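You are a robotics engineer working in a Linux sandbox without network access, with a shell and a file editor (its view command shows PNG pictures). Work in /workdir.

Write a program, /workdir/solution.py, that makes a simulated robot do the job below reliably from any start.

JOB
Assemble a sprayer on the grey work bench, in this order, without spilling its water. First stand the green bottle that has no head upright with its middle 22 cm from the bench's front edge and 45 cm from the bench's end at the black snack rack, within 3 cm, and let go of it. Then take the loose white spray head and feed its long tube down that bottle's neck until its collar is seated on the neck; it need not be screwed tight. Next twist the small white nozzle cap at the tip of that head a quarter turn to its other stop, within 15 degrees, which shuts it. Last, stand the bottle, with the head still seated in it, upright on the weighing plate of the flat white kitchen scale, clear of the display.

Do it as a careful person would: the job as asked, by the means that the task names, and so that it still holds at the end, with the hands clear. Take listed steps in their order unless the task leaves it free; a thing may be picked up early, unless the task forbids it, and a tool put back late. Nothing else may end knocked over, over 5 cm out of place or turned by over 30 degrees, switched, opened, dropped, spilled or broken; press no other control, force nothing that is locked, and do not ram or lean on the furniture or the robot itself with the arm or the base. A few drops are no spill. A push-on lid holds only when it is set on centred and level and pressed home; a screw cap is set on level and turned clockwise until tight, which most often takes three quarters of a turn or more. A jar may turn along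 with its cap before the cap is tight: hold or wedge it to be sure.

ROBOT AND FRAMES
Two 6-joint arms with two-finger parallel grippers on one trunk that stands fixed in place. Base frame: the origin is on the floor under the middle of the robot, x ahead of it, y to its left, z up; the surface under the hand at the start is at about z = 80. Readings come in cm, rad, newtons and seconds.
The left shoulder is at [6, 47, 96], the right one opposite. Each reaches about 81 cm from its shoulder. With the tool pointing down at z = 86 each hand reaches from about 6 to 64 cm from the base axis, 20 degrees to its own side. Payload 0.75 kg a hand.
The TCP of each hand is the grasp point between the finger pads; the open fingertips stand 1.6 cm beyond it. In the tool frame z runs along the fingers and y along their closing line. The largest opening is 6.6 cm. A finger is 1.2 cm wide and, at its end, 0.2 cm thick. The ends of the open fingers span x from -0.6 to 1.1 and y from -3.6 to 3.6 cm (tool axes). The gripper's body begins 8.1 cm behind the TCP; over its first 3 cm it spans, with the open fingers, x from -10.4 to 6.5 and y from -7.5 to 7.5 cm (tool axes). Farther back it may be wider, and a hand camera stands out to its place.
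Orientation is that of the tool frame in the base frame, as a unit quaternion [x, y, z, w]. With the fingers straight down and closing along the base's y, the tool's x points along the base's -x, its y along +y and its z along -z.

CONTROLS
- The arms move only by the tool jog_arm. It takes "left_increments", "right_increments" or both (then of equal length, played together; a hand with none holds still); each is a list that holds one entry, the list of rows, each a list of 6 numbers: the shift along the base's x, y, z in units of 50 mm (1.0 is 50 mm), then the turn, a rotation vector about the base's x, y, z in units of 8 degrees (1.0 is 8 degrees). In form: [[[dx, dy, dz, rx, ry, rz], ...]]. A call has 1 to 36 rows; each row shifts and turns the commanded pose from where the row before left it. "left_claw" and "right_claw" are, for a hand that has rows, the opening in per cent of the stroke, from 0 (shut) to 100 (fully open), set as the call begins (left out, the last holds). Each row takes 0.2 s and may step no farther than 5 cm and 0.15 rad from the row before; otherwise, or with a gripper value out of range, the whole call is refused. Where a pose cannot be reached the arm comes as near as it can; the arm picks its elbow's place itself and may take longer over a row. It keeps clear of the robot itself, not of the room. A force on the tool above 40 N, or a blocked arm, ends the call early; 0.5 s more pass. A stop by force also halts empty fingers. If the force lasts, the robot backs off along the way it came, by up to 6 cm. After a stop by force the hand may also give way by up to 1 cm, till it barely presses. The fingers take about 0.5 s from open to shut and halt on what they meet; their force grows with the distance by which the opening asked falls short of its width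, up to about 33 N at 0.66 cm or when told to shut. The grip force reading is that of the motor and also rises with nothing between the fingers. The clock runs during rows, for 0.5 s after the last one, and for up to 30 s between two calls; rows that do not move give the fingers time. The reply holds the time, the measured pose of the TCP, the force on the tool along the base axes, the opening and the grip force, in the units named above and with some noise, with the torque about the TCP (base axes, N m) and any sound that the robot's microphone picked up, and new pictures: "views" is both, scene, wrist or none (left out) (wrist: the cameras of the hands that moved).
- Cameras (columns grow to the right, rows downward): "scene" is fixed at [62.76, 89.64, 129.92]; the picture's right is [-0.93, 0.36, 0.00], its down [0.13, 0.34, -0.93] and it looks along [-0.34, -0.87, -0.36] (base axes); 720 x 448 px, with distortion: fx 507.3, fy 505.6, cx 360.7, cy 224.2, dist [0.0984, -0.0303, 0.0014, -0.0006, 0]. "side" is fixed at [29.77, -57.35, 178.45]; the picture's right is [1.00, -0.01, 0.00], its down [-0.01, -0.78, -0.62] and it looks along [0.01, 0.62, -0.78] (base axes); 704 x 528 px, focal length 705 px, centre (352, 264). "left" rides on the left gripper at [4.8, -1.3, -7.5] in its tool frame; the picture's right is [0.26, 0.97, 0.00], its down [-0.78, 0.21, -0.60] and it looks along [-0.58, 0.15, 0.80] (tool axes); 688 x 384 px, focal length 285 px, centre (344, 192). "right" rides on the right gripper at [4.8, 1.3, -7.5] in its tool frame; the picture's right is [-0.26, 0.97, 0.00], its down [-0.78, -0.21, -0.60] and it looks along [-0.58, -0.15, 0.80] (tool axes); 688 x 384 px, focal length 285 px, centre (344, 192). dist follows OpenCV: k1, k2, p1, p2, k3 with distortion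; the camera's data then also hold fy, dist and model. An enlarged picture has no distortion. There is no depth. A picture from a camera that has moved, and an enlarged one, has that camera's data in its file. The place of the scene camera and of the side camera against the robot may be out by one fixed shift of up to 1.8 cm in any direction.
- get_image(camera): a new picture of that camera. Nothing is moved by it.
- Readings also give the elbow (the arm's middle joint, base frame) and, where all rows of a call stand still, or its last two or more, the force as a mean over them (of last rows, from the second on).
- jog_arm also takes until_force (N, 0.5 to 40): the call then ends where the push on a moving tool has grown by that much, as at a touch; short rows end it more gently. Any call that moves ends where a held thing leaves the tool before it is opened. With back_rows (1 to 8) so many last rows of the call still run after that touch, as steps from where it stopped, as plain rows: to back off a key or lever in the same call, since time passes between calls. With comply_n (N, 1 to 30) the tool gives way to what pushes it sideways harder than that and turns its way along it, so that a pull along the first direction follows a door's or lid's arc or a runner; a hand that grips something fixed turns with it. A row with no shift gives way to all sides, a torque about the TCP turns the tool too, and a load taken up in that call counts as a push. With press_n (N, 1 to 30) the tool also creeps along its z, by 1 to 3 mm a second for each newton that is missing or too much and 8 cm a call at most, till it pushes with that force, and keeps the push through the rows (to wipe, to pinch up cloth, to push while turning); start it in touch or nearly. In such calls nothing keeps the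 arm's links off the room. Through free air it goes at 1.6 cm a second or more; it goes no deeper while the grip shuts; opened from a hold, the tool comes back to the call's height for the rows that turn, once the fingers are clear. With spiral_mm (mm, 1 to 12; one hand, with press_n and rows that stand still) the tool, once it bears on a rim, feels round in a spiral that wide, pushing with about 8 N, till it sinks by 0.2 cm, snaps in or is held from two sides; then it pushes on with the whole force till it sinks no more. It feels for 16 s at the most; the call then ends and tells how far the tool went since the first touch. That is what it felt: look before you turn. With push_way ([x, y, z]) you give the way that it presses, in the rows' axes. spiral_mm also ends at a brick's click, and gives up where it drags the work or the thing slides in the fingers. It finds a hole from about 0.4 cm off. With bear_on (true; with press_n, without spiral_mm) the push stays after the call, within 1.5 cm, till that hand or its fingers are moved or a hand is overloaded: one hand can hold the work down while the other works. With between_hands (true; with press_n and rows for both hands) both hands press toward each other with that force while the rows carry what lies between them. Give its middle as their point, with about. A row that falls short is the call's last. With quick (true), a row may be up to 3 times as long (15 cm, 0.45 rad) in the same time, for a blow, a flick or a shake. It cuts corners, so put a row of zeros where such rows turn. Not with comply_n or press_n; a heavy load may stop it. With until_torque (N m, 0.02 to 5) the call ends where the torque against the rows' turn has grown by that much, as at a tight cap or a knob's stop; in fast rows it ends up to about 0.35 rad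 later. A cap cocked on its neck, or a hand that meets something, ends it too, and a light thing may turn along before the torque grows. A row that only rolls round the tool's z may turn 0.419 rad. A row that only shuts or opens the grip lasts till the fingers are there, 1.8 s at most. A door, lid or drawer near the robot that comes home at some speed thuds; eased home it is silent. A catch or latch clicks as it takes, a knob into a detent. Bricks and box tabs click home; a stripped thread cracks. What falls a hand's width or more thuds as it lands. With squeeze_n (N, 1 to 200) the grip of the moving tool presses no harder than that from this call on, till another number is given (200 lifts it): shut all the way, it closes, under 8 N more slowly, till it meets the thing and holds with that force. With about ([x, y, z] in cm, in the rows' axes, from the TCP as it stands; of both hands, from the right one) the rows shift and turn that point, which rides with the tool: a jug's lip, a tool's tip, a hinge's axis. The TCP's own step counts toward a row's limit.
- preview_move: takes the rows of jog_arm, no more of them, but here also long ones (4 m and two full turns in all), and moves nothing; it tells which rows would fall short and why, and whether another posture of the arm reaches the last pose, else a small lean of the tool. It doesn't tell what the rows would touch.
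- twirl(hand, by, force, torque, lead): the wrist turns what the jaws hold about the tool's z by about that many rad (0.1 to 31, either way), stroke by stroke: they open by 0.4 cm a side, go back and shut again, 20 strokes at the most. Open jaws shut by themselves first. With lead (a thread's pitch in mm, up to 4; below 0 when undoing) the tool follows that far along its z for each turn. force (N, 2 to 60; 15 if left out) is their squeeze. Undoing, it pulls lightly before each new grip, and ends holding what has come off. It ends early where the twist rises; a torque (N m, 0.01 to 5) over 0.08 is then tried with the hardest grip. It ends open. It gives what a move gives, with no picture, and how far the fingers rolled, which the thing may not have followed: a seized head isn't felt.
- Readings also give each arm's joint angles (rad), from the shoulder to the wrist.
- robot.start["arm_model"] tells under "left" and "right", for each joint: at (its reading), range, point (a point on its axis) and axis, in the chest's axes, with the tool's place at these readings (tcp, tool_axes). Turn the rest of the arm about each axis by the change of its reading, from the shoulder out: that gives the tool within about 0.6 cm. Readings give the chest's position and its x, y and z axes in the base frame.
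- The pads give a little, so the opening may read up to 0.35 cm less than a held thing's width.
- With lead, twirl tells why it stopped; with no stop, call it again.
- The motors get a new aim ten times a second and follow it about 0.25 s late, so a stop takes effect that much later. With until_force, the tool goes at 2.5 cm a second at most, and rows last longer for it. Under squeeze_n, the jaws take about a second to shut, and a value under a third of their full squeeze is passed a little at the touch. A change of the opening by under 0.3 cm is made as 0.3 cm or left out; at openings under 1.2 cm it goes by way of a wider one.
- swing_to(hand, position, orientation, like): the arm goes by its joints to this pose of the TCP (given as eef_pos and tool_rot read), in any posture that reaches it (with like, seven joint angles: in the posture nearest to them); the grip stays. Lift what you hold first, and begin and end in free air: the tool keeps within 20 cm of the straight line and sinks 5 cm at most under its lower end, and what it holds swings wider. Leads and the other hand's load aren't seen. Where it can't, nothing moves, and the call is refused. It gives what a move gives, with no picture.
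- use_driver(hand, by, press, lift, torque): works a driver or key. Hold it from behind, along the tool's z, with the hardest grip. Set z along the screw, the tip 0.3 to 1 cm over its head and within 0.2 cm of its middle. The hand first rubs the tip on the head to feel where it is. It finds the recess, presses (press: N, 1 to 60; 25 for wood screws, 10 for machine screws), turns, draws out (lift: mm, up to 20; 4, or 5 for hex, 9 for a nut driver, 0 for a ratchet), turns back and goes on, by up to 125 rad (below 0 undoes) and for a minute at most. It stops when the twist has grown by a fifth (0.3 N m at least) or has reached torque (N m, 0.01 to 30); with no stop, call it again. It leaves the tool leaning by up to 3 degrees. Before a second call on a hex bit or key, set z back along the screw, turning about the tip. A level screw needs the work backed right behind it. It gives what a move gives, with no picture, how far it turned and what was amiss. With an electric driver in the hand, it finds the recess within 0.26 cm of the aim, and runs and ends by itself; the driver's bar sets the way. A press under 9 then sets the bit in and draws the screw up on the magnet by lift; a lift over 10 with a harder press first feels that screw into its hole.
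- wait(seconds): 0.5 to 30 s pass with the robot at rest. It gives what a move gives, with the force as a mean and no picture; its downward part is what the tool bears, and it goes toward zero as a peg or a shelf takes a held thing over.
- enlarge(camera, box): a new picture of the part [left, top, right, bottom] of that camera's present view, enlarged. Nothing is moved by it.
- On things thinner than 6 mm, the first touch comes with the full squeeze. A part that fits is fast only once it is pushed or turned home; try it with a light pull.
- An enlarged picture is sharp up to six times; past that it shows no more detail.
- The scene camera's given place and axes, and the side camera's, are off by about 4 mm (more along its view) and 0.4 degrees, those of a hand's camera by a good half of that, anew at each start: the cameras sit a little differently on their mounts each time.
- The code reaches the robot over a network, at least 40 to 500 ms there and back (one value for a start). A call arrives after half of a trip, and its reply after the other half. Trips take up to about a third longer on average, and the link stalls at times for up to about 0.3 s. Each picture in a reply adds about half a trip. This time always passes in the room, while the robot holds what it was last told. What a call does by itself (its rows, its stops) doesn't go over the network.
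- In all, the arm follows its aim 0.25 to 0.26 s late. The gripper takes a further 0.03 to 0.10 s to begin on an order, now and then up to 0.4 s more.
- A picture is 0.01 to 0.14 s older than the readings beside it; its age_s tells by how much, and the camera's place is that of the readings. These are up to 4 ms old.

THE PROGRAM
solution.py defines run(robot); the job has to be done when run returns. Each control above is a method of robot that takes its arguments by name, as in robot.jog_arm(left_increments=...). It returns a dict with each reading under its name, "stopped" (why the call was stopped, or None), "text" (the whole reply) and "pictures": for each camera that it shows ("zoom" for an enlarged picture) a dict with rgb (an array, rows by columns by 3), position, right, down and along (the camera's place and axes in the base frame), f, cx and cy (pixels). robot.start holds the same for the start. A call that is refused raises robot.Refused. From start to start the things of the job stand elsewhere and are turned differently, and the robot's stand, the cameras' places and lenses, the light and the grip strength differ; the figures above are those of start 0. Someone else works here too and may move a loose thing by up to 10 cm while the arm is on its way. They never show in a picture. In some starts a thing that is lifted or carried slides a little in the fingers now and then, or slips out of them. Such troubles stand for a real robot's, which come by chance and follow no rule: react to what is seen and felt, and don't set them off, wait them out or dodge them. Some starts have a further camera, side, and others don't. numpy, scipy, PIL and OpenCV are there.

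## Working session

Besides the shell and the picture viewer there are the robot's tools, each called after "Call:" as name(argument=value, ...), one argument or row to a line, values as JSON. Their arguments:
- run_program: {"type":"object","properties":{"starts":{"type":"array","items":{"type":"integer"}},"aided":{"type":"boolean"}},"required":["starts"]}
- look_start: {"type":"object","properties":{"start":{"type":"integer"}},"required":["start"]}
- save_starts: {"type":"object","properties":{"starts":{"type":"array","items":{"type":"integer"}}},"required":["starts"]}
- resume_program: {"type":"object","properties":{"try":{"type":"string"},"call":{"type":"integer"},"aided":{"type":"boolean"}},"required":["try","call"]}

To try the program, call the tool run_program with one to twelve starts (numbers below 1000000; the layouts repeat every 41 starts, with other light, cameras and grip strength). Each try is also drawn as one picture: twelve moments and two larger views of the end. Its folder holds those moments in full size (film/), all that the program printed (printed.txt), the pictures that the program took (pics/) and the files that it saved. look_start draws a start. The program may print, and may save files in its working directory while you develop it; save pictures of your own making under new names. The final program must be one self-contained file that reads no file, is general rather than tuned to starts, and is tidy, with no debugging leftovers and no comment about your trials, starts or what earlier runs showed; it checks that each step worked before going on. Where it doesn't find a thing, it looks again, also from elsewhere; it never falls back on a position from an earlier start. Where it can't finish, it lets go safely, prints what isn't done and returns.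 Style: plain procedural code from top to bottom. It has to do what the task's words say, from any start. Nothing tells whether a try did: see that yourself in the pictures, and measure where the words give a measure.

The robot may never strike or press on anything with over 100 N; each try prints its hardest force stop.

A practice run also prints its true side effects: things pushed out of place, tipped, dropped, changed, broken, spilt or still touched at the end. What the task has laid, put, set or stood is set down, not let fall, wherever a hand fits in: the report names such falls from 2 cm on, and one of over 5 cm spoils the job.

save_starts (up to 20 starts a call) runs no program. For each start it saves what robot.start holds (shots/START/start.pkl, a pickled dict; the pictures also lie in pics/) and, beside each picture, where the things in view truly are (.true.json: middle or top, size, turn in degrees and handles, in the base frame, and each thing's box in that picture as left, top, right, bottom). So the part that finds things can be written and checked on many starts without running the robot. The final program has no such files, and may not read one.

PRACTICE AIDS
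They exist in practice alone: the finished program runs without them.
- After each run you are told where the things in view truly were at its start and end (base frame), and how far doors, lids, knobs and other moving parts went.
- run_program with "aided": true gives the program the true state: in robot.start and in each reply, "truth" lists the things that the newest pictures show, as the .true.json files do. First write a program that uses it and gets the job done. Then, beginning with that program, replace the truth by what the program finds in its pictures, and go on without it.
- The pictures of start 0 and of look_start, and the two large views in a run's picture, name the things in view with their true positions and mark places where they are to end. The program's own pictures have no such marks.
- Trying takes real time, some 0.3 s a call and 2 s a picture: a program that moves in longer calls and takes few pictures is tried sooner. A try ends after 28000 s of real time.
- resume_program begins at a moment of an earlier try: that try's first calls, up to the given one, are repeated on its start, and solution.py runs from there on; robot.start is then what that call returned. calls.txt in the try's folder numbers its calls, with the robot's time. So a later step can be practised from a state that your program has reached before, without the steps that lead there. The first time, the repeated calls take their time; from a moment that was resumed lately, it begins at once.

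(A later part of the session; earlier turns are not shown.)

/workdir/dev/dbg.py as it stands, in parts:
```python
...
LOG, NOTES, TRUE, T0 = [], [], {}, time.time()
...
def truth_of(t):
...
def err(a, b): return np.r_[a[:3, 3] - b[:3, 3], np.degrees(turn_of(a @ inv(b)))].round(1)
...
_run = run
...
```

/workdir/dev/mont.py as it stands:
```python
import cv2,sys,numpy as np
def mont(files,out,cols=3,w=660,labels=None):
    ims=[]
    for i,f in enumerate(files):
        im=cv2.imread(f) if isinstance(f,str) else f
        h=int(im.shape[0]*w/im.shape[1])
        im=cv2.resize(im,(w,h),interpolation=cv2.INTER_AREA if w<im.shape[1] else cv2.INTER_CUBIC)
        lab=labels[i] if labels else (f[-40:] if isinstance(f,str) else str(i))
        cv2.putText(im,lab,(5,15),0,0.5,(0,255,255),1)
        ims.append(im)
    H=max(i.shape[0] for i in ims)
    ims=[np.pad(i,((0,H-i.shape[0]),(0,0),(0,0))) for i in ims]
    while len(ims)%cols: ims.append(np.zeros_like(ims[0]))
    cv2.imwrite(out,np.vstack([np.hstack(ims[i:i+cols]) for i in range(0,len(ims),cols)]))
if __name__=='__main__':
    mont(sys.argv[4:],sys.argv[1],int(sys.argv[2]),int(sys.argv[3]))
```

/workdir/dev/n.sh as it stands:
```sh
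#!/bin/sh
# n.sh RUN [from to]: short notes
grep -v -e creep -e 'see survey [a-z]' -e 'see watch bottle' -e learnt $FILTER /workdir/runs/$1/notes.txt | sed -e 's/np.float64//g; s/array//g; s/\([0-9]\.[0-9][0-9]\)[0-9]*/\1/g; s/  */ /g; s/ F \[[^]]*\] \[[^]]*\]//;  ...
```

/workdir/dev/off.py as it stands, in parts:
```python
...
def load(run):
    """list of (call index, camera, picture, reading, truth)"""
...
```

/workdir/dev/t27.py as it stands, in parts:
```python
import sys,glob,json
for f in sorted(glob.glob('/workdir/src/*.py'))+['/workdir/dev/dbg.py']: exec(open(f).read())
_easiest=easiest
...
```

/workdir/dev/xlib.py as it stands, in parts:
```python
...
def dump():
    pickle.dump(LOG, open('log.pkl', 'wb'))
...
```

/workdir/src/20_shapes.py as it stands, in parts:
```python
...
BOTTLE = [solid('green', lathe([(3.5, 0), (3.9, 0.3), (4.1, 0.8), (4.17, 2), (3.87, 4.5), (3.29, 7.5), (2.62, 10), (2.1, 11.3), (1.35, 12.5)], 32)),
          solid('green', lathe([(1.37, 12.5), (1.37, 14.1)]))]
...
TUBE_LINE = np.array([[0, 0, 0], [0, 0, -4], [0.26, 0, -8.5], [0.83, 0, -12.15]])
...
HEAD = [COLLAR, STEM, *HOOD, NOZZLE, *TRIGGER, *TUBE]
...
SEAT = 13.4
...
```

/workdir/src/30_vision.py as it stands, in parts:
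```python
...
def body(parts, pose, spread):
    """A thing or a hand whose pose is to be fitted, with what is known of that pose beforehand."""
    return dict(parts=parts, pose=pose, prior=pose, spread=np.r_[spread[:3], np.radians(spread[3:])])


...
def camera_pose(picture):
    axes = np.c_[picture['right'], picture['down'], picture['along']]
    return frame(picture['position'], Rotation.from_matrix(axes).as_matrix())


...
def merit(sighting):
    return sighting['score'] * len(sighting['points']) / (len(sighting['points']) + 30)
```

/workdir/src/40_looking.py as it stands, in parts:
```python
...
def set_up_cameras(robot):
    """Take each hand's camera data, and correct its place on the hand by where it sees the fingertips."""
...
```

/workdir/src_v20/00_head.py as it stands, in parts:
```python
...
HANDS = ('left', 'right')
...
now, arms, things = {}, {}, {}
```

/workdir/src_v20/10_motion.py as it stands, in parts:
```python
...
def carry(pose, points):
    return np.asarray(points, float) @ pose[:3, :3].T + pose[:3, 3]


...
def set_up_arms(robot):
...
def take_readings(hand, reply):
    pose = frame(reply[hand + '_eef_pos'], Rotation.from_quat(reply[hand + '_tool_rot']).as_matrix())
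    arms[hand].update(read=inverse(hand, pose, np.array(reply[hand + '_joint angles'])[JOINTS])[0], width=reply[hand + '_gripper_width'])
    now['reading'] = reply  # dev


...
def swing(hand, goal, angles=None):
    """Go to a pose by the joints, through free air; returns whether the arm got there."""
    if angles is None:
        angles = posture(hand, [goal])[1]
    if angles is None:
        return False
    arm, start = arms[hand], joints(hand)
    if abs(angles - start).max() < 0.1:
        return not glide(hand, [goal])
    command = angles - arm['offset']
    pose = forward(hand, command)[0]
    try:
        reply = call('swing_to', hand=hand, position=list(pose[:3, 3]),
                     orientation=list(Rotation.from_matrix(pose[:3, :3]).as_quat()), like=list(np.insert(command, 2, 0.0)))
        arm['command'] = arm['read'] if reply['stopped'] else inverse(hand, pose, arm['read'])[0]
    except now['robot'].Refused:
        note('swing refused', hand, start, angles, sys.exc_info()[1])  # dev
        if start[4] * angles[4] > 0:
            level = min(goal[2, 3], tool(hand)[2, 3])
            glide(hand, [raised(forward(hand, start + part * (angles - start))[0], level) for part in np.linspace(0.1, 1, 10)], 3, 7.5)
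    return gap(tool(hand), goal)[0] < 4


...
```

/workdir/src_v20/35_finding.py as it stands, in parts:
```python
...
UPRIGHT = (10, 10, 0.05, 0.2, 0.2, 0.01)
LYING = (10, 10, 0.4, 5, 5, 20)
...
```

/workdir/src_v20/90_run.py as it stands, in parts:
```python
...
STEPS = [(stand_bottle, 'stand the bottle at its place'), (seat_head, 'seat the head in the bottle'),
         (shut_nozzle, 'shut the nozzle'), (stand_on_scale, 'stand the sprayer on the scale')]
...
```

View /tmp/m.png

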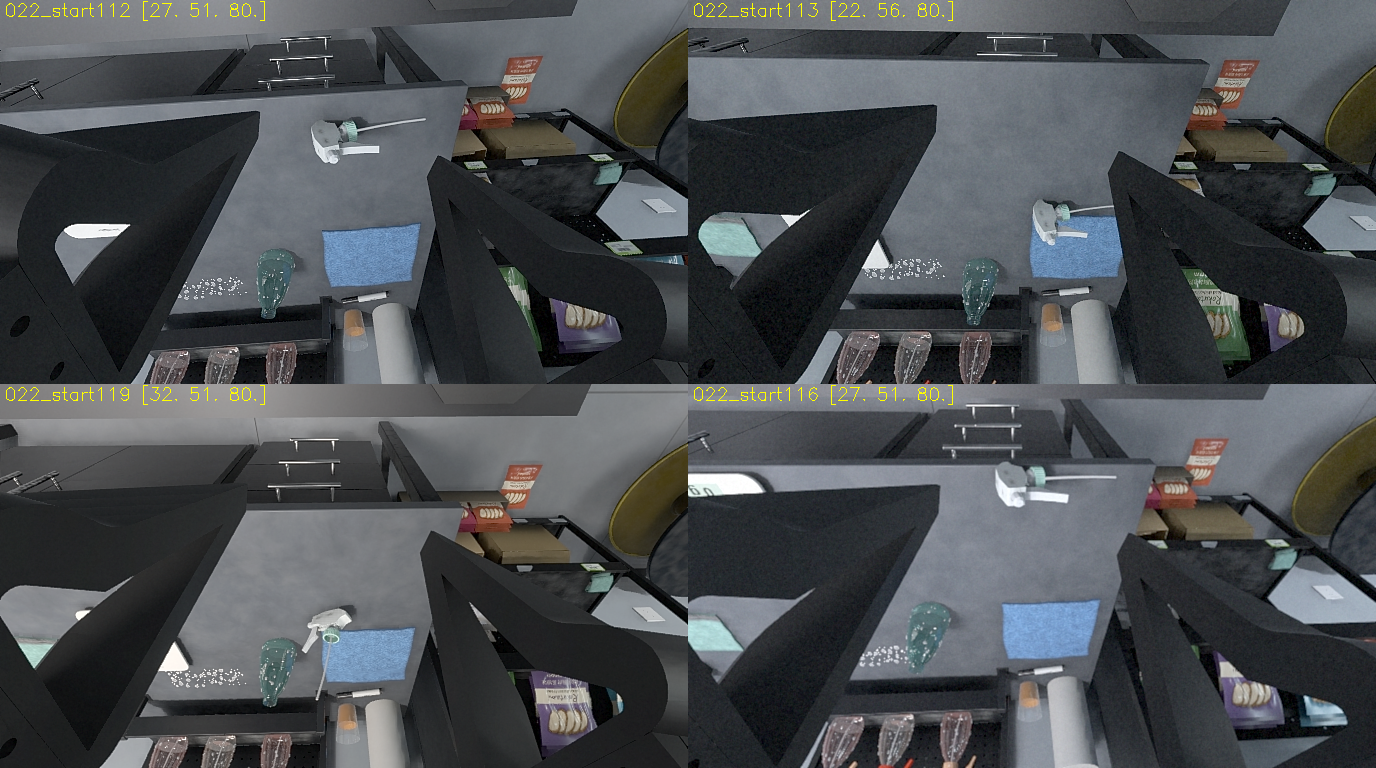

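```bash
cd /workdir; cp -r src src_v22; FILTER="-e mount" W=200 sh dev/n.sh 022_start121 1 75
```

```text
[7 t=9] see survey: bottle 0.58/127 bottle 0.59/131 bottle 0.59/124 head 0.52/207 head 0.56/214 edge 0.53/58 edge 0.74/126 edge 0.76/130 edge 0.33/59
[7 t=9] check spot w 6.61 6.61 TRUE bottle [60.7 11.4 80. ] tilt 0 spot err [ 0.58 -0.24 0. ] bottle-spot [11.7 5.4 0. ]
[7 t=9] plan bottle 0.25 [ 0.81 0.37 1.06 -0.64 1.09 -2.27]
[10 t=38] see close in 4: bottle 0.61/95 [ 0.7 0.1 0. 0.1 -0.1 0. ] eye [-0. 0.1 -0.5 0. 0.7 0.1]
[12 t=40] see close in 0: bottle 0.63/98 [ 0.7 0.3 0. 0.1 -0.1 0. ] eye [-0. 0.2 -0.2 0.6 0.6 0.1]
[14 t=46] check grip w 2.43 6.61 TRUE bottle [60.7 11.3 80. ] tilt 0
[16 t=50] check over w 2.43 6.61 TRUE bottle [48.5 5.2 81.3] tilt 1
[17 t=52] check down w 2.43 6.61 z 115.58 TRUE bottle [48.4 5.1 80. ] tilt 0 rel [ 4.34 26.96 -11.68] fit-true [-12.16 -7.13 0.18] [-2.1 -0.9 -2. ] 
[20 t=56] see placed: bottle 0.63/94 [ 0.6 0.4 -0. -0. -0.1 0. ] eye [-0.1 0. 0.2 0.2 0.5 0. ]
[22 t=60] check placed w 6.57 6.61 TRUE bottle [48.4 5.1 80. ] tilt 0 spot err [ 0.58 -0.24 0. ] bottle-spot [-0.6 -0.9 0. ]
[22 t=60] plan head 1.81 76.00 [ 0.34 0.21 1.06 -0.03 1.81 0.93] [ 1.02 0.33 1.57 -1.89 0.83 -1.11] [ 0. -1. 0.] [42, 99]
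[25 t=71] see close in 4: head 0.76/296 [ 0.5 -0.1 0.2 -2.2 -1. -0.7] eye [-0. -0.1 -0.1 0. 0. -0.1]
[28 t=76] see close in 0: head 0.76/279 [ 0.5 -0.1 0.2 -1.4 -0.8 -0.5] eye [ 0. -0. 0. -0.2 -0. 0. ]
[30 t=80] check grip head w 3.19 6.61 TRUE bottle [48.4 5.1 80. ] tilt 0 tcp in head [0.35 0.51 0.23]
[31 t=85] swing refused left [ 0.34 0.21 1.06 -0.05 1.81 0.95] [ 1.02 0.33 1.57 -1.89 0.83 -1.11] it found no way there; nothing moved
[36 t=97] see watch head: head 0.58/131 [ 0.2 -0.4 0.2 0.2 -1. -0.9] eye [ 0.4 0. -0.4 -0.6 -0.3 0. ]
[38 t=103] see watch head: head 0.38/171 [ 1.3 0.5 -0.3 2.2 -0.6 8.1] eye [ 0.2 -0.3 0.3 -0. -0.4 -0.8]
[38 t=103] see watch: bottle 0.56/123 head 0.56/133 bottle 0.51/129 head 0.39/178
[38 t=103] check watch w 3.12 6.61 TRUE bottle [48.4 5.1 80. ] tilt 0 rel [-0.6 -0.57 15.71] fit-true [-0.11 0.1 0.61] [-0.1 -0.1 0.7] 
[38 t=103] feed 16.32 miss 0.90 gap [0.61 1.98]
[44 t=114] see watch head: head 0.38/175 [-0.1 0.3 0.5 -1.2 -0.2 -0.5] eye [ 0. -0. 0. 0. 0. -0.1]
[46 t=120] see watch head: head 0.52/132 [-0.3 -0.3 0.7 0.2 -0.3 -0.4] eye [ 0. 0.1 -0. 0. 0. 0.1]
[46 t=120] see watch: bottle 0.50/129 head 0.38/175 bottle 0.56/123 head 0.52/127
[46 t=120] check watch w 3.12 6.61 TRUE bottle [48.4 5.1 80. ] tilt 0 rel [-0.05 -1.11 13.91] fit-true [-0.14 -0.03 0.53] [-0.1 -0.1 0.3] 
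[46 t=120] feed 14.43 miss 0.58 gap [0.34 1.3 ]
[50 t=127] see watch head: head 0.52/129 [-0.3 -0.3 0.5 0.4 -0.6 -0.2] eye [ 0. 0.1 -0. 0. 0. 0. ]
[52 t=134] see watch head: head 0.38/174 [-0.1 -0. 0.4 -0.8 -0.5 0. ] eye [0. 0. 0. 0. 0. 0.]
[52 t=134] see watch: bottle 0.56/122 head 0.50/128 bottle 0.53/129 head 0.38/175
[52 t=134] check watch w 3.12 6.61 TRUE bottle [48.4 5.1 80. ] tilt 0 rel [-0.04 -0.86 14.06] fit-true [-0.09 0. 0.39] [-0.1 -0.4 0.4] 
[52 t=134] feed 14.43 miss 0.16 gap [0.09 0.6 ]
[55 t=141] see watch head: head 0.16/184 [ 1.9 0.7 3.4 0.6 -3.3 2.3] eye [-0.2 0.1 -0.3 -0.6 0.1 0.4]
[57 t=148] see watch head: head 0.55/106 [-0.4 -0.4 0.7 -0.8 0.3 -0.3] eye [ 0. 0.1 -0. 0. -0. 0. ]
[57 t=148] watch failed
[57 t=148] feed 9.39 miss 0.11 gap [0.11 0.63]
[62 t=158] see watch head: head 0.43/130 [-0.2 -0.3 0.4 -0.3 0.4 0.1] eye [ 0. 0. -0. 0. -0. 0.]
[64 t=164] see watch head: head 0.38/175 [-0.2 0.4 0.5 -0.9 0. -0.1] eye [ 0. -0.1 -0. -0. -0. -0.1]
[64 t=164] see watch: bottle 0.57/122 head 0.44/130 bottle 0.51/129 head 0.38/181
[64 t=164] check watch w 3.12 6.61 TRUE bottle [48.4 5.1 80. ] tilt 0 rel [-0.12 -0.81 16.2 ] fit-true [-0.16 0.08 0.65] [-0.4 0. 0.7] 
[64 t=164] feed 16.85 miss 0.21 gap [0.11 0.7 ]
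[67 t=172] see watch head: head 0.18/187 [ 1.9 1.2 3.3 2. -1. -1.7] eye [-0.2 0. -0.3 -0.5 0.1 0.5]
[69 t=179] see watch head: head 0.55/109 [-0.4 -0.4 0.8 -0.8 0.4 -0.5] eye [ 0. 0.1 0. 0.1 -0. 0.1]
[69 t=179] watch failed
[69 t=179] feed 9.33 miss 0.27 gap [0.12 0.85]
[72 t=187] swing refused left [ 1.02 0.36 1.54 -1.91 0.84 -1.11] [ 0.34 0.21 1.06 -0.05 1.81 0.95] it found no way there; nothing moved
[80 t=212] check seated w 6.61 6.61 TRUE bottle [48.4 5.1 80. ] tilt 0 rel [ 4.2 26.55 -11.68] fit-true [ -4.38 -26.84 21.01] [-109.8 -21.5 96.2] 
[87 t=221] see survey: bottle 0.50/121 bottle 0.65/133 head 0.52/209 head 0.55/215 head 0.56/199 edge 0.74/123 edge 0.75/132 edge 0.52/82
[87 t=221] plan head 1.81 75.71 [ 0.36 0.21 1.06 -0.05 1.81 0.94] [ 1.02 0.36 1.53 -1.88 0.82 -1.13] [ 0. -1. 0.] [42, 98]
[90 t=254] see close in 4: head 0.77/295 [ 0.7 0. 0.5 -2. -1.5 -0.4] eye [-0. -0.1 -0.3 0.1 0.2 -0.1]
[93 t=258] see close in 0: head 0.76/277 [ 0.7 0. 0.5 -1.1 -1.4 -0.4] eye [-0. -0. -0. -0.2 -0. 0. ]
[96 t=264] check grip head w 3.15 6.61 TRUE bottle [48.4 5.1 80. ] tilt 0 tcp in head [0.39 0.67 0.01]
[97 t=268] swing refused left [ 0.35 0.21 1.06 -0.06 1.81 0.94] [ 1.02 0.36 1.53 -1.88 0.82 -1.13] it found no way there; nothing moved
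[102 t=281] see watch head: head 0.59/126 [ 0.2 -0.2 0.6 -0.2 0.5 0.1] eye [ 0.2 -0. 0. -0. -0.1 -0.2]
[104 t=287] see watch head: head 0.37/162 [ 0.1 0.1 0.5 -1.2 -0.1 -0. ] eye [ 0.2 -0.1 -0. 0. -0. -0.3]
[104 t=287] see watch: bottle 0.54/123 head 0.56/131 bottle 0.51/130 head 0.38/185
[104 t=287] check watch w 2.93 6.61 TRUE bottle [48.4 5.1 80. ] tilt 0 rel [-1.07 -1.29 15.02] fit-true [-0.19 0.13 0.57] [-0.4 0.3 0.6] 
[104 t=287] feed 15.58 miss 1.81 gap [1.12 3.91]
[107 t=294] see watch head: head 0.37/172 [ 0. -0.1 0.5 -1.1 -0.5 0. ] eye [ 0. 0. 0. 0. 0. -0.]
[109 t=300] see watch head: head 0.47/133 [-0. -0.4 0.6 0. -0.6 -0.5] eye [ 0. 0. -0. -0. 0. 0.]
[109 t=300] see watch: bottle 0.51/130 head 0.37/173 bottle 0.56/123 head 0.47/130
[109 t=300] check watch w 2.93 6.61 TRUE bottle [48.4 5.1 80. ] tilt 0 rel [-0.02 -0.91 13.9 ] fit-true [-0.24 -0.02 0.61] [-0.3 -0.5 0.3] 
[109 t=300] feed 14.50 miss 0.17 gap [0.14 0.2 ]
[112 t=308] see watch head: head 0.53/109 [-0.2 -0.4 0.8 -0.7 0.3 -0.8] eye [ 0. 0.1 -0. 0. -0. 0. ]
[114 t=314] see watch head: head 0.18/186 [ 1.9 0.5 3.6 0.6 -6. -0.9] eye [-0.2 0. -0.3 -0.6 0.2 0.4]
[114 t=314] watch failed
[114 t=314] feed 9.49 miss 0.12 gap [0.05 0.74]
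[118 t=323] see watch head: head 0.36/177 [-0.1 0. 0.5 -0.8 -0.1 0.5] eye [ 0. -0. 0. 0. -0. -0.]
[120 t=330] see watch head: head 0.47/136 [ 0.1 -0.3 0.6 -0.4 0.4 0.1] eye [ 0. 0. 0. 0. -0. 0.]
[120 t=330] see watch: bottle 0.50/130 head 0.36/178 bottle 0.55/123 head 0.44/131
[120 t=330] check watch w 2.93 6.61 TRUE bottle [48.4 5.1 80. ] tilt 0 rel [ 0.03 -0.7 15.9 ] fit-true [-0.09 0.09 0.64] [-0.3 0.1 0.8] 
[120 t=330] feed 16.54 miss 0.16 gap [0.25 0.68]
[123 t=337] see watch head: head 0.54/108 [-0.2 -0.5 0.8 -0.9 0.3 -0.5] eye [ 0. 0.1 -0. 0. -0. 0. ]
[125 t=343] see watch head: head 0.18/189 [ 2. 0.4 3.5 -0.1 -4.3 -1.1] eye [-0.2 0. -0.3 -0.5 0.1 0.4]
[125 t=343] watch failed
[125 t=343] feed 9.40 miss 0.08 gap [0.09 0.68]
[128 t=352] swing refused left [ 1.01 0.38 1.51 -1.94 0.85 -1.09] [ 0.35 0.21 1.06 -0.06 1.81 0.94] it found no way there; nothing moved
```

```bash
cd /workdir; ls dev/t2[0-9].py dev/t3*.py; cat dev/t33.py dev/t34.py | head -80; grep -n "watch head\|check watch\|collar \[\|peck " runs/022_start115/notes.txt | sed -e 's/ F \[[^]]*\] \[[^]]*\]//; s/  */ /g' | cut -c1-220 | head -70
```

```text
dev/t20.py
dev/t21.py
dev/t22.py
dev/t23.py
dev/t24.py
dev/t25.py
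dev/t26.py
dev/t27.py
dev/t3.py
dev/t30.py
dev/t31.py
dev/t32.py
dev/t33.py
dev/t34.py
dev/t35.py
dev/t36.py
dev/t37.py
exec(open('/workdir/dev/replay.py').read())
from scipy.optimize import least_squares
CONTRAST['black']=(0,0,1,0)
def tips(line,width=6.6):
    return [dict(colour='black',points=((line+Y*width/2)*[1,side,1])[::side]) for side in (-1,1)]
starts=[pickle.load(open(f,'rb')) for f in sorted(glob.glob('/workdir/shots/*/start.pkl'))]
views=[]
for st in starts:
    class R: start=st
    set_up_arms(R); set_up_cameras(R)
    for hand in HANDS:
        p=st['pictures'][hand]
        v=develop(dict(hand=hand,eye=body([],tool(hand),(1e-3,)*6),rgb=p['rgb'],lens=lens_of(p)))
        views.append((v,dict(arms[hand]),tool(hand)))
line=np.array([[1.35,1.3,-1.0],[.75,.1,1.7],[-.3,0,1.7],[-.6,0,-1.0]])
for flip in (1,-1):
    v,arm,T=views[0]; arms[v['hand']]=arm
    print(flip,merit(find(v,[dict(p,points=p['points'][::flip]) for p in tips(line)],[T],(.3,.3,.3,.2,.2,.2),.7)))
for it in range(4):
    res=[];rows=[];ms=[]
    for v,arm,T in views:
        arms[v['hand']]=arm
        s=find(v,tips(line),[T],(.3,.3,.3,.2,.2,.2),.7)
        ms.append(merit(s)); res.append(carry(inv(T),s['thing']['pose'][:3,3]))
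        rows.append((s,v,arm,T))
    res=np.array(res); ms=np.array(ms)
    print('merit',np.percentile(ms,[0,5,50]),'shift L',res[0::2].mean(0),res[0::2].std(0),'R',res[1::2].mean(0),res[1::2].std(0))
    def cost(x):
        ln=line+np.array([[x[0],x[1],0],[x[2],x[3],0],[x[4],0,0],[x[5],x[6],0]]); out=[]
        for s,v,arm,T in rows:
            arms[v['hand']]=arm
            pts=s['points'].copy(); side=np.sign(pts[:,1]); pts[:,1]=abs(pts[:,1])-3.3
            d=[];t=[]
            for a,b in zip(line,line[1:]):
                u=np.clip((pts-a)@(b-a)/((b-a)@(b-a)),0,1); d.append(norm(a+u[:,None]*(b-a)-pts,axis=1)); t.append(u)
            k=np.argmin(d,0); u=np.array(t)[k,range(len(k))][:,None]
            q=(ln[k]*(1-u)+ln[k+1]*u+Y*3.3); q[:,1]*=side
            px=project(v,carry(s['thing']['pose'],q))[0]
            out.append(((s['pixels']-px)*s['normals']).sum(1)*np.sqrt(s['weights']))
        return np.r_[np.concatenate(out),3*x]
    x=least_squares(cost,np.zeros(7),loss='soft_l1').x
    print('rms',np.sqrt(np.mean(cost(x)**2)),np.median(abs(cost(x))))
    line=line+np.array([[x[0],x[1],0],[x[2],x[3],0],[x[4],0,0],[x[5],x[6],0]])+res.mean(0)*[1,0,1]
    print(line.round(3).tolist())
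exec(open('/workdir/dev/replay.py').read())
for s in (100,102,103,104,105,106,107,108,109,110,111):
    open_run(f'020_start{s}'); print(s,*[n.split('mount')[1] for n in NOTES])
75:[66 t=182 r=510] see watch head: head 0.58/135 [-0.5 -0.5 0.6 2. 1.7 -1.1] eye [ 0.1 0.3 -0.1 -0.3 -0.9 1. ]
77:[68 t=188 r=527] see watch head: head 0.53/159 [ 0.3 -0.3 0.8 0.9 1.4 -0.7] eye [-0.6 0.3 -0.6 -1.3 0.3 1.8]
79:[68 t=188 r=527] check watch w 3.13 6.59 TRUE bottle [55. 5.5 80. ] tilt 0 rel [-0.06 -1.33 14.96] fit-true [-0.17 -0.05 0.19] [ 0.3 -0.3 0.6] 
85:[72 t=195 r=546] see watch head: head 0.53/156 [-0. -0.6 0.4 -1.2 -0.1 -0.2] eye [-0.1 0.1 -0. 0. -0. 0.1]
87:[74 t=201 r=561] see watch head: head 0.59/129 [-0.8 -0.9 0.3 -1.5 0.5 -0.7] eye [ 0.1 0.1 -0. 0.1 -0. -0. ]
89:[74 t=201 r=562] check watch w 3.13 6.59 TRUE bottle [55. 5.5 80. ] tilt 0 rel [-0.06 -0.83 13.96] fit-true [-0.22 -0.12 0.23] [-0.1 -0.6 0.1] 
94:[77 t=207 r=579] see watch head: head 0.56/105 [-0.8 -1. 0.4 -0.8 -0.5 -0.6] eye [ 0.1 0.1 -0. 0. -0. -0. ]
96:[79 t=213 r=595] see watch head: head 0.53/115 [ 0. -0.9 0.3 -0.4 -1.3 4.7] eye [-0. 0.1 -0. 0. 0. -0. ]
98:[79 t=213 r=595] check watch w 3.13 6.59 TRUE bottle [55. 5.5 80. ] tilt 0 rel [ 0.08 -0.29 9.51] fit-true [-0.19 -0.1 0.18] [ 0.2 -0.9 0.2] 
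103:[82 t=220 r=613] see watch head: head 0.38/81 [0.1 0.5 0.8 1.7 3.3 2.4] eye [ 0.1 -0.3 -0.1 -0.3 -0.1 -0.3]
105:[84 t=223 r=621] see watch head: head 0.56/98 [-0. -0.7 0.2 -0.6 -0.4 -0.5] eye [ 0.1 -0. -0. 0. -0. -0.1]
107:[84 t=223 r=622] check watch w 2.94 6.59 TRUE bottle [55. 5.5 80. ] tilt 0 rel [-0.29 0.34 1.56] fit-true [-0.56 -0.06 0.31] [1.6 3.3 1.7] 
109:[84 t=223 r=622] collar [0.89 1.87] tilt 5.52
116:[91 t=234 r=649] peck [0. 0. 0.] height by reading 1.16
117:[91 t=234 r=649] check peck w 2.94 6.59 TRUE bottle [55. 5.5 80. ] tilt 0 rel [0.64 0.05 0.76] fit-true [-1.49 0.23 1.11] [2.2 6.1 5.2] 
119:[94 t=237 r=658] see watch head: head 0.55/98 [-0.1 -0.6 0.4 -0.5 -0.4 -0.5] eye [-0. 0.1 0. 0.1 0. 0.1]
121:[96 t=240 r=667] see watch head: head 0.35/126 [ 0.5 -1.1 0.7 5. -4.1 -5.1] eye [-0.1 0.2 -0. -0.1 0.2 0.3]
123:[96 t=240 r=667] check watch w 2.94 6.59 TRUE bottle [55. 5.5 80. ] tilt 0 rel [0.73 0.08 1.61] fit-true [-0.07 -0. -0.05] [-0.2 -0.6 -0.8] 
125:[96 t=240 r=667] collar [0.66 1.56] tilt 4.01
129:[100 t=247 r=685] peck [0.05 0.05 0. ] height by reading 0.61
130:[100 t=247 r=685] check peck w 2.94 6.59 TRUE bottle [55.1 5.4 80. ] tilt 0 rel [0.07 0.05 0.75] fit-true [0.59 0.02 0.82] [-2.5 -3.7 -3.1] 
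132:[103 t=250 r=696] see watch head: head 0.45/105 [ 0.4 -0.6 0.1 1.3 -1.3 -0.8] eye [-0. 0. -0. -0.1 0. 0. ]
134:[105 t=253 r=704] see watch head: head 0.59/125 [ 0.1 -0.4 0. -0.2 -0.3 -0.1] eye [ 0. -0. -0. -0. 0. -0.]
136:[105 t=253 r=704] check watch w 2.94 6.59 TRUE bottle [55.1 5.5 80. ] tilt 0 rel [ 0.07 -0. 1.4 ] fit-true [ 0.12 0. -0.13] [-0.1 -0.9 -0.7] 
138:[105 t=253 r=704] collar [0.18 1.27] tilt 0.28
142:[109 t=260 r=723] peck [-0.05 -0.05 0. ] height by reading 0.62
143:[109 t=260 r=723] check peck w 2.94 6.59 TRUE bottle [55.1 5.4 80. ] tilt 0 rel [-0.13 0.05 0.75] fit-true [ 0.31 -0.05 0.52] [-0.8 -1.3 -1.3] 
145:[112 t=263 r=735] see watch head: head 0.56/115 [ 0.1 -0.6 -0. -0.6 -0.4 -0.3] eye [ 0. -0. -0. -0. -0. -0.]
147:[114 t=266 r=743] see watch head: head 0.41/110 [ 0.3 -1.3 0.3 -2.1 -0.7 3.2] eye [-0. 0.1 -0. 0. 0. -0. ]
149:[114 t=266 r=744] check watch w 2.94 6.59 TRUE bottle [55.1 5.5 80. ] tilt 0 rel [-0.08 -0.01 1.5 ] fit-true [ 0.1 0. -0.03] [-0.3 -0.6 -0.4] 
151:[114 t=266 r=744] collar [0.03 1.46] tilt 0.86
156:[119 t=275 r=764] peck [-0.05 0.1 0. ] height by reading 0.68
157:[119 t=275 r=764] check peck w 2.94 6.59 TRUE bottle [55.1 5.4 80. ] tilt 0 rel [-0.09 0.1 0.8 ] fit-true [ 0.11 -0.11 0.66] [-0.5 -1.8 -0.5] 
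159:[122 t=277 r=774] see watch head: head 0.39/88 [ 0.2 -1.1 0.2 -1.1 -0.6 2.3] eye [-0. 0.1 -0. 0. 0. -0. ]
161:[124 t=280 r=783] see watch head: head 0.53/98 [ 0.1 -0.5 -0. -0.5 1. -0.2] eye [ 0. -0. -0. -0. -0. -0.]
163:[124 t=280 r=783] check watch w 2.94 6.59 TRUE bottle [55.1 5.4 80. ] tilt 0 rel [0.01 0.13 1.76] fit-true [-0.39 -0.15 0.22] [0.8 2.6 0.9] 
165:[124 t=280 r=783] collar [0.38 1.98] tilt 5.16
170:[129 t=289 r=803] peck [ 0.05 -0.1 0. ] height by reading 0.94
171:[129 t=289 r=803] check peck w 2.94 6.59 TRUE bottle [55.1 5.4 80. ] tilt 0 rel [0.45 0.1 0.8 ] fit-true [-0.83 -0.12 1.18] [0.6 4.4 3.3] 
173:[132 t=292 r=812] see watch head: head 0.54/97 [ 0. -0.6 0.3 -0.5 -0.5 -0.7] eye [ 0. 0. 0. 0.1 -0. 0. ]
175:[134 t=295 r=820] see watch head: head 0.40/112 [ 0.9 -0.5 1.2 4.1 -1. -9.1] eye [-0.1 0. -0.1 -0.2 0.1 0.3]
177:[134 t=295 r=820] check watch w 2.94 6.59 TRUE bottle [55.1 5.4 80. ] tilt 0 rel [0.44 0.15 1.66] fit-true [0.13 0.03 0.05] [ 0.2 -1.9 -0. ] 
179:[134 t=295 r=820] collar [0.6 1.69] tilt 1.96
189:[144 t=309 r=855] peck [0.15 0. 0. ] height by reading 0.75
190:[144 t=309 r=855] check peck w 2.94 6.59 TRUE bottle [55.1 5.4 80. ] tilt 0 rel [ 0.05 -0.06 0.71] fit-true [0.53 0.24 0.99] [-0.9 -4.6 -0.7] 
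192:[147 t=312 r=863] see watch head: head 0.42/110 [ 0.8 0.1 -0.2 4.2 -4.4 2.2] eye [-0. -0. 0. -0.1 0. -0. ]
194:[149 t=315 r=873] see watch head: head 0.55/103 [ 0.3 -0.4 0.2 -0.1 0. 0.2] eye [ 0. 0. -0. 0. -0.1 -0. ]
196:[149 t=315 r=873] check watch w 2.94 6.59 TRUE bottle [55.1 5.4 80. ] tilt 0 rel [ 0.04 -0.01 1.46] fit-true [ 0.16 -0.08 -0.08] [-0.1 -1.4 -0.4] 
198:[149 t=315 r=873] collar [0.22 1.38] tilt 1.70
202:[153 t=323 r=895] peck [-0.15 0. 0. ] height by reading 0.72
203:[153 t=323 r=895] check peck w 2.94 6.59 TRUE bottle [55.1 5.4 80. ] tilt 0 rel [-0.25 0.04 0.81] fit-true [ 0.45 -0.14 0.57] [-0.7 -1.8 -1. ] 
205:[156 t=326 r=904] see watch head: head 0.47/98 [-0.1 -0.6 0.1 3. -0.9 -0.3] eye [ 0. 0. -0. -0.1 -0. -0. ]
207:[158 t=329 r=913] see watch head: head 0.42/90 [ 0.1 -0. 0.9 5.4 5.1 0.7] eye [ 0. -0.1 -0.1 -0.3 -0.1 -0.1]
209:[158 t=329 r=913] check watch w 2.94 6.59 TRUE bottle [55.1 5.4 80. ] tilt 0 rel [-0.1 0.07 1.76] fit-true [-0.52 -0.13 0.24] [1. 2.7 1.3] 
211:[158 t=329 r=913] collar [0.63 2. ] tilt 6.04
216:[163 t=338 r=935] peck [0.05 0.15 0. ] height by reading 0.99
217:[163 t=338 r=935] check peck w 2.94 6.59 TRUE bottle [55.1 5.4 80. ] tilt 0 rel [0.55 0.32 0.7 ] fit-true [-1.17 -0.38 1.3 ] [1.1 5.6 3.6] 
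219:[166 t=340 r=945] see watch head: head 0.40/106 [ 1. -0.2 0.5 2.2 -5.5 -6.6] eye [-0.1 0. -0. -0.1 0.2 0.3]
221:[168 t=343 r=954] see watch head: head 0.53/93 [ 0.2 -0.2 0.3 0.2 -0.5 -0.2] eye [-0. 0. 0. 0. 0. 0.]
223:[168 t=343 r=954] check watch w 2.94 6.59 TRUE bottle [55.1 5.4 80. ] tilt 0 rel [0.59 0.26 1.66] fit-true [0.01 0.06 0.15] [ 1. -1.9 -0.1] 
225:[168 t=343 r=954] collar [0.68 1.81] tilt 2.16
230:[173 t=352 r=976] peck [-0.05 -0.15 0. ] height by reading 0.87
231:[173 t=352 r=976] check peck w 2.94 6.59 TRUE bottle [55.1 5.4 80. ] tilt 0 rel [-0.16 -0.16 0.8 ] fit-true [0.75 0.48 1. ] [-0. -4. -0.7] 
233:[176 t=354 r=986] see watch head: head 0.53/99 [ 0.5 -0.2 0.3 -0.3 -0.9 -0.3] eye [ 0. 0. -0. 0. -0. -0.]
235:[178 t=358 r=995] see watch head: head 0.44/87 [0.2 0. 1.2 4.4 5.7 1.7] eye [ 0.1 -0.1 -0.1 -0.2 -0.1 -0.1]
237:[178 t=358 r=995] check watch w 2.94 6.59 TRUE bottle [55.1 5.4 80. ] tilt 0 rel [-0.1 -0.17 1.5 ] fit-true [-0.4 0.34 0.61] [1. 2.6 1.8] 
239:[178 t=358 r=995] collar [0.56 2.1 ] tilt 5.75
244:[183 t=366 r=1019] peck [ 0.15 -0.1 0. ] height by reading 1.26
245:[183 t=366 r=1019] check peck w 2.94 6.59 TRUE bottle [55.1 5.4 80. ] tilt 0 rel [ 0.65 -0.38 0.8 ] fit-true [-1.19 0.51 1.3 ] [1.5 5.2 3.5] 
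247:[186 t=369 r=1030] see watch head: head 0.37/105 [ 1.1 -0. 0.4 0.6 -4.6 -4.9] eye [-0.1 0.1 0. 0.1 0.1 0.3]
```

```bash
cd /workdir; cat > dev/capture.py <<'EOF'
"""capture.py SRC RUN...: replays tries with their own source and saves the state before each watch."""
import sys,glob,os,copy
SRC=sys.argv[1]
for f in sorted(glob.glob(f'/workdir/{SRC}/*.py'))+['/workdir/dev/dbg.py']: exec(open(f).read())
os.makedirs('/workdir/dev/watch',exist_ok=True); os.makedirs('/tmp/cap',exist_ok=True); os.chdir('/tmp/cap')
def record(*a): pass
_watch=watch
def watch(plan,in_hand):
    i=len(LOG)
    st=dict(arms=copy.deepcopy(arms),bottle=things['bottle']['pose'],head=things['head']['pose'],plan=plan,in_hand=in_hand,reading=now['reading'],i=i,run=RUN)
    seen=_watch(plan,in_hand)
    st.update(replies=LOG[i:],true=dict(TRUE),seen=seen)
    pickle.dump(st,open(f'/workdir/dev/watch/{RUN}_{i:03d}.pkl','wb'))
    return seen
class Done(Exception): pass
def shut_nozzle(a): raise Done
STEPS[2]=(shut_nozzle,'')
for RUN in sys.argv[2:]:
    L=pickle.load(open(f'/workdir/runs/{RUN}/log.pkl','rb')); LOG.clear(); NOTES.clear(); TRUE.clear(); things.clear(); now.clear()
    class Robot:
        class Refused(Exception): pass
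        start=L[0][2]
        def __getattr__(s,name):
            def f(**kw):
                n,k,r=L[len(LOG)]
                if name=='swing_to' and (n!=name or norm(np.subtract(k['position'],kw['position']))>.3): raise Robot.Refused('x')
                assert n==name,(len(LOG),n,name)
                return r
            return f
    LOG.append(L[0]); TRUE.update(truth_of(L[0][2]['truth']),fresh=set()); t=time.time()
    try: _run(Robot())
    except Done: pass
    except Exception as e: print('ERR',repr(e))
    print(RUN,len(LOG),len(L),'%.0f s'%(time.time()-t),flush=True)
EOF
export OMP_NUM_THREADS=1 OPENBLAS_NUM_THREADS=1
(python3 dev/capture.py src_v22 022_start112 022_start113 022_start114 022_start115 022_start116 022_start117 > /tmp/c1.txt 2>&1 &
python3 dev/capture.py src_v22 022_start118 022_start119 022_start120 022_start121 022_start122 > /tmp/c2.txt 2>&1 ; wait); cat /tmp/c1.txt /tmp/c2.txt; ls dev/watch | wc -l
```

```text
022_start112 78 134 53 s
022_start113 76 135 57 s
022_start114 92 174 79 s
022_start115 256 313 127 s
022_start116 102 157 78 s
022_start117 63 119 44 s
022_start118 93 151 55 s
022_start119 137 193 110 s
022_start120 132 188 82 s
Not done: seat the head in the bottle; ; stand the sprayer on the scale
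022_start121 250 250 245 s
022_start122 124 181 58 s
96
```

```bash
cd /workdir; export OMP_NUM_THREADS=1 OPENBLAS_NUM_THREADS=1
(timeout 550 python3 dev/capture.py src_v20 020_start100 020_start102 020_start103 020_start104 020_start105 > /tmp/c1.txt 2>&1 &
timeout 550 python3 dev/capture.py src_v20 020_start106 020_start107 020_start108 020_start109 020_start110 020_start111 > /tmp/c2.txt 2>&1 ; wait); cat /tmp/c1.txt /tmp/c2.txt; ls dev/watch | wc -l
```

```text
020_start100 67 202 52 s
020_start102 143 278 56 s
020_start103 69 129 52 s
020_start104 82 212 48 s
020_start105 104 196 49 s
020_start106 86 289 45 s
020_start107 113 175 83 s
020_start108 71 204 52 s
020_start109 80 137 49 s
020_start110 68 124 51 s
020_start111 296 426 116 s
173
```

```bash
cd /workdir; cat > dev/bench.py <<'EOF'
"""bench.py TAG PART PARTS [PATTERN]: runs watch on the captured states; writes /tmp/bench_TAG_PART.pkl"""
import sys,glob,os,copy
for f in sorted(glob.glob('/workdir/%s/*.py'%os.environ.get('SRC','src')))+['/workdir/dev/dbg.py']: exec(open(f).read())
if os.environ.get('PATCH'): exec(open(os.environ['PATCH']).read())
cv2.setNumThreads(1)
os.makedirs('/tmp/cap',exist_ok=True); os.chdir('/tmp/cap')
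Q=[]; MER=[]
def call(name,**kw):
    if name not in ('get_image','enlarge'): return {'stopped':None}
    while Q:
        n,k,r=Q.pop(0)
        for h in HANDS:
            if h+'_eef_pos' in r: take_readings(h,r)
        if n in ('get_image','enlarge'):
            p=next(iter(r['pictures'].values())); return dict(r,pictures={'zoom':p,kw['camera']:p})
    raise StopIteration
def glide(*a,**k): return None
_record=record
def record(tag,ss):
    if tag=='watch': MER[:]=[merit(s) for s in ss]
    if os.environ.get('DRAW'): _record(tag,ss)
def check(*a): pass
MOUNT={}
def load(f):
    st=pickle.load(open(f,'rb'))
    if 'given_mount' not in st['arms']['left']:
        if st['run'] not in MOUNT:
            class R: start=pickle.load(open(f"/workdir/runs/{st['run']}/log.pkl",'rb'))[0][2]
            set_up_arms(R); set_up_cameras(R); MOUNT[st['run']]={h:{k:arms[h][k] for k in ('mount','given_mount')} for h in HANDS}
        for h in HANDS: st['arms'][h].update(MOUNT[st['run']][h])
    arms.clear(); arms.update(st['arms']); now['reading']=st['reading']; Q[:]=st['replies']; MER[:]=[]
    things['bottle']=body(BOTTLE,st['bottle'],UPRIGHT); things['head']=body(HEAD,st['head'],LYING)
    TRUE.clear(); TRUE.update(st['true']); LOG[:]=[0]*st['i']
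    return st
if __name__=='__main__':
    tag,part,parts=sys.argv[1],int(sys.argv[2]),int(sys.argv[3]); out={}
    for f in sorted(glob.glob('/workdir/dev/watch/*%s*.pkl'%(sys.argv[4] if len(sys.argv)>4 else '')))[part::parts]:
        st=load(f); t=time.time()
        try: seen=watch(st['plan'],st['in_hand'])
        except StopIteration: seen=False
        d=TRUE['head'][:3,3]-TRUE['bottle'][:3,3]; h,b=things['head']['pose'],things['bottle']['pose']
        tip=carry(h,TUBE_LINE[-1])-b[:3,3]-(carry(TRUE['head'],TUBE_LINE[-1])-TRUE['bottle'][:3,3])
        out[os.path.basename(f)[:-4]]=dict(seen=seen,height=d[2]-SEAT,err=h[:3,3]-b[:3,3]-d,ang=err(h,TRUE['head'])[3:],tip=tip,mer=list(MER),t=time.time()-t,fresh='head' in TRUE['fresh'],collar=st['plan']['width']>2.8)
    pickle.dump(out,open(f'/tmp/bench_{tag}_{part}.pkl','wb'))
EOF
cat > dev/bench.sh <<'EOF'
#!/bin/sh
# bench.sh TAG [PATTERN]
cd /workdir; export OMP_NUM_THREADS=1 OPENBLAS_NUM_THREADS=1
python3 dev/bench.py $1 0 2 $2 & python3 dev/bench.py $1 1 2 $2; wait; python3 dev/bsum.py $1
EOF
cat > dev/bsum.py <<'EOF'
import sys,glob,pickle,numpy as np
np.set_printoptions(precision=2,suppress=True,linewidth=200)
for tag in sys.argv[1:]:
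    o={}
    for f in glob.glob(f'/tmp/bench_{tag}_[01].pkl'): o.update(pickle.load(open(f,'rb')))
    o=dict(sorted(o.items()))
    print(tag,'n',len(o),'unseen',sum(not v['seen'] for v in o.values()),'t %.1f'%np.mean([v['t'] for v in o.values()]))
    for name,sel,key in (('near',lambda v:v['height']<4,'err'),('far ',lambda v:v['height']>=4,'tip')):
        e=np.array([v[key] for v in o.values() if v['seen'] and sel(v) and v['fresh']])
        if len(e): r=np.linalg.norm(e[:,:2],axis=1); print('  ',name,len(e),'mean',e.mean(0),'sd',e.std(0),'radial 50/90/97/max',np.percentile(r,[50,90,97,100]))
    for k,v in o.items():
        r=np.linalg.norm(v['err' if v['height']<4 else 'tip'][:2])
        if not v['seen'] or r>(.25 if v['height']<4 else .4): print('    ',k,'seen' if v['seen'] else 'UNSEEN','C'*v['collar'],'h %.1f'%v['height'],v['err'],v['ang'],'tip',v['tip'],np.array(v['mer']),'' if v['fresh'] else 'stale')
EOF
time sh dev/bench.sh base
```

```text
base n 173 unseen 8 t 4.3
   near 99 mean [-0.03 -0.03 -0.03] sd [0.14 0.08 0.11] radial 50/90/97/max [0.09 0.17 0.54 0.71]
   far  66 mean [-0.1  -0.04  0.28] sd [0.08 0.09 0.17] radial 50/90/97/max [0.14 0.23 0.26 0.39]
     022_start115_081 seen C h 1.6 [-0.56 -0.06  0.31] [1.6 3.3 1.7] tip [-1.29  0.26  0.36] [0.61 0.4  0.44 0.53] 
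     022_start115_121 seen C h 1.8 [-0.39 -0.15  0.22] [0.8 2.6 0.9] tip [-0.96  0.01  0.25] [0.6  0.4  0.44 0.51] 
     022_start115_155 seen C h 1.8 [-0.52 -0.13  0.24] [1.  2.7 1.3] tip [-1.12  0.07  0.3 ] [0.43 0.51 0.61 0.37] 
     022_start115_175 seen C h 1.5 [-0.44  0.3   0.6 ] [1.1 3.  1.8] tip [-1.11  0.5   0.65] [0.32 0.49 0.55 0.32] 
     022_start115_195 seen C h 1.8 [-0.53 -0.1   0.38] [1.4 2.4 1.4] tip [-1.06  0.19  0.42] [0.39 0.5  0.59 0.37] 
     022_start115_203 seen C h 1.9 [-0.71  0.04  0.36] [2.4 4.8 2.6] tip [-1.78  0.52  0.42] [0.54 0.36 0.34 0.47] 
     022_start121_054 UNSEEN C h 8.9 [-0.11  0.14  0.49] [-0.4  0.   0.6] tip [-0.13  0.06  0.48] [] 
     022_start121_066 UNSEEN C h 8.6 [-0.16  0.22  0.73] [-0.5  0.1  0.9] tip [-0.19  0.12  0.73] [] 
     022_start121_111 UNSEEN C h 8.9 [-0.19 -0.02  0.63] [-0.2 -0.3  0.4] tip [-0.14 -0.05  0.63] [] 
     022_start121_122 UNSEEN C h 8.7 [-0.04  0.08  0.7 ] [-0.3  0.1  0.9] tip [-0.07  0.02  0.69] [] 
     022_start121_168 UNSEEN C h 8.8 [-0.1   0.13  0.61] [-0.1  0.   0.5] tip [-0.11  0.1   0.61] [] 
     022_start121_179 UNSEEN C h 8.9 [-0.1   0.12  0.64] [-0.7 -0.1  0.9] tip [-0.1  -0.02  0.63] [] 
     022_start121_224 UNSEEN C h 9.0 [-0.16  0.08  0.62] [-0.1 -0.5  0.2] tip [-0.07  0.07  0.62] [] 
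     022_start121_235 UNSEEN C h 8.6 [-0.18  0.12  0.57] [-0.5 -0.   0.7] tip [-0.18  0.02  0.57] [] 
real	6m32.886s
user	12m8.446s
sys	0m6.276s
```

```bash
cd /workdir; ls runs/022_start115/ | grep -e o084 -e o124 -e o096; python3 dev/mont.py /tmp/m.png 2 640 $(find runs/022_start115 -name 'o084_watch_*.jpg' | sort) $(find runs/022_start115 -name 'o096_watch_*.jpg' | sort)
```

```text
o084_watch_0.jpg
o084_watch_1.jpg
o096_watch_0.jpg
o096_watch_1.jpg
o124_watch_0.jpg
o124_watch_1.jpg
```

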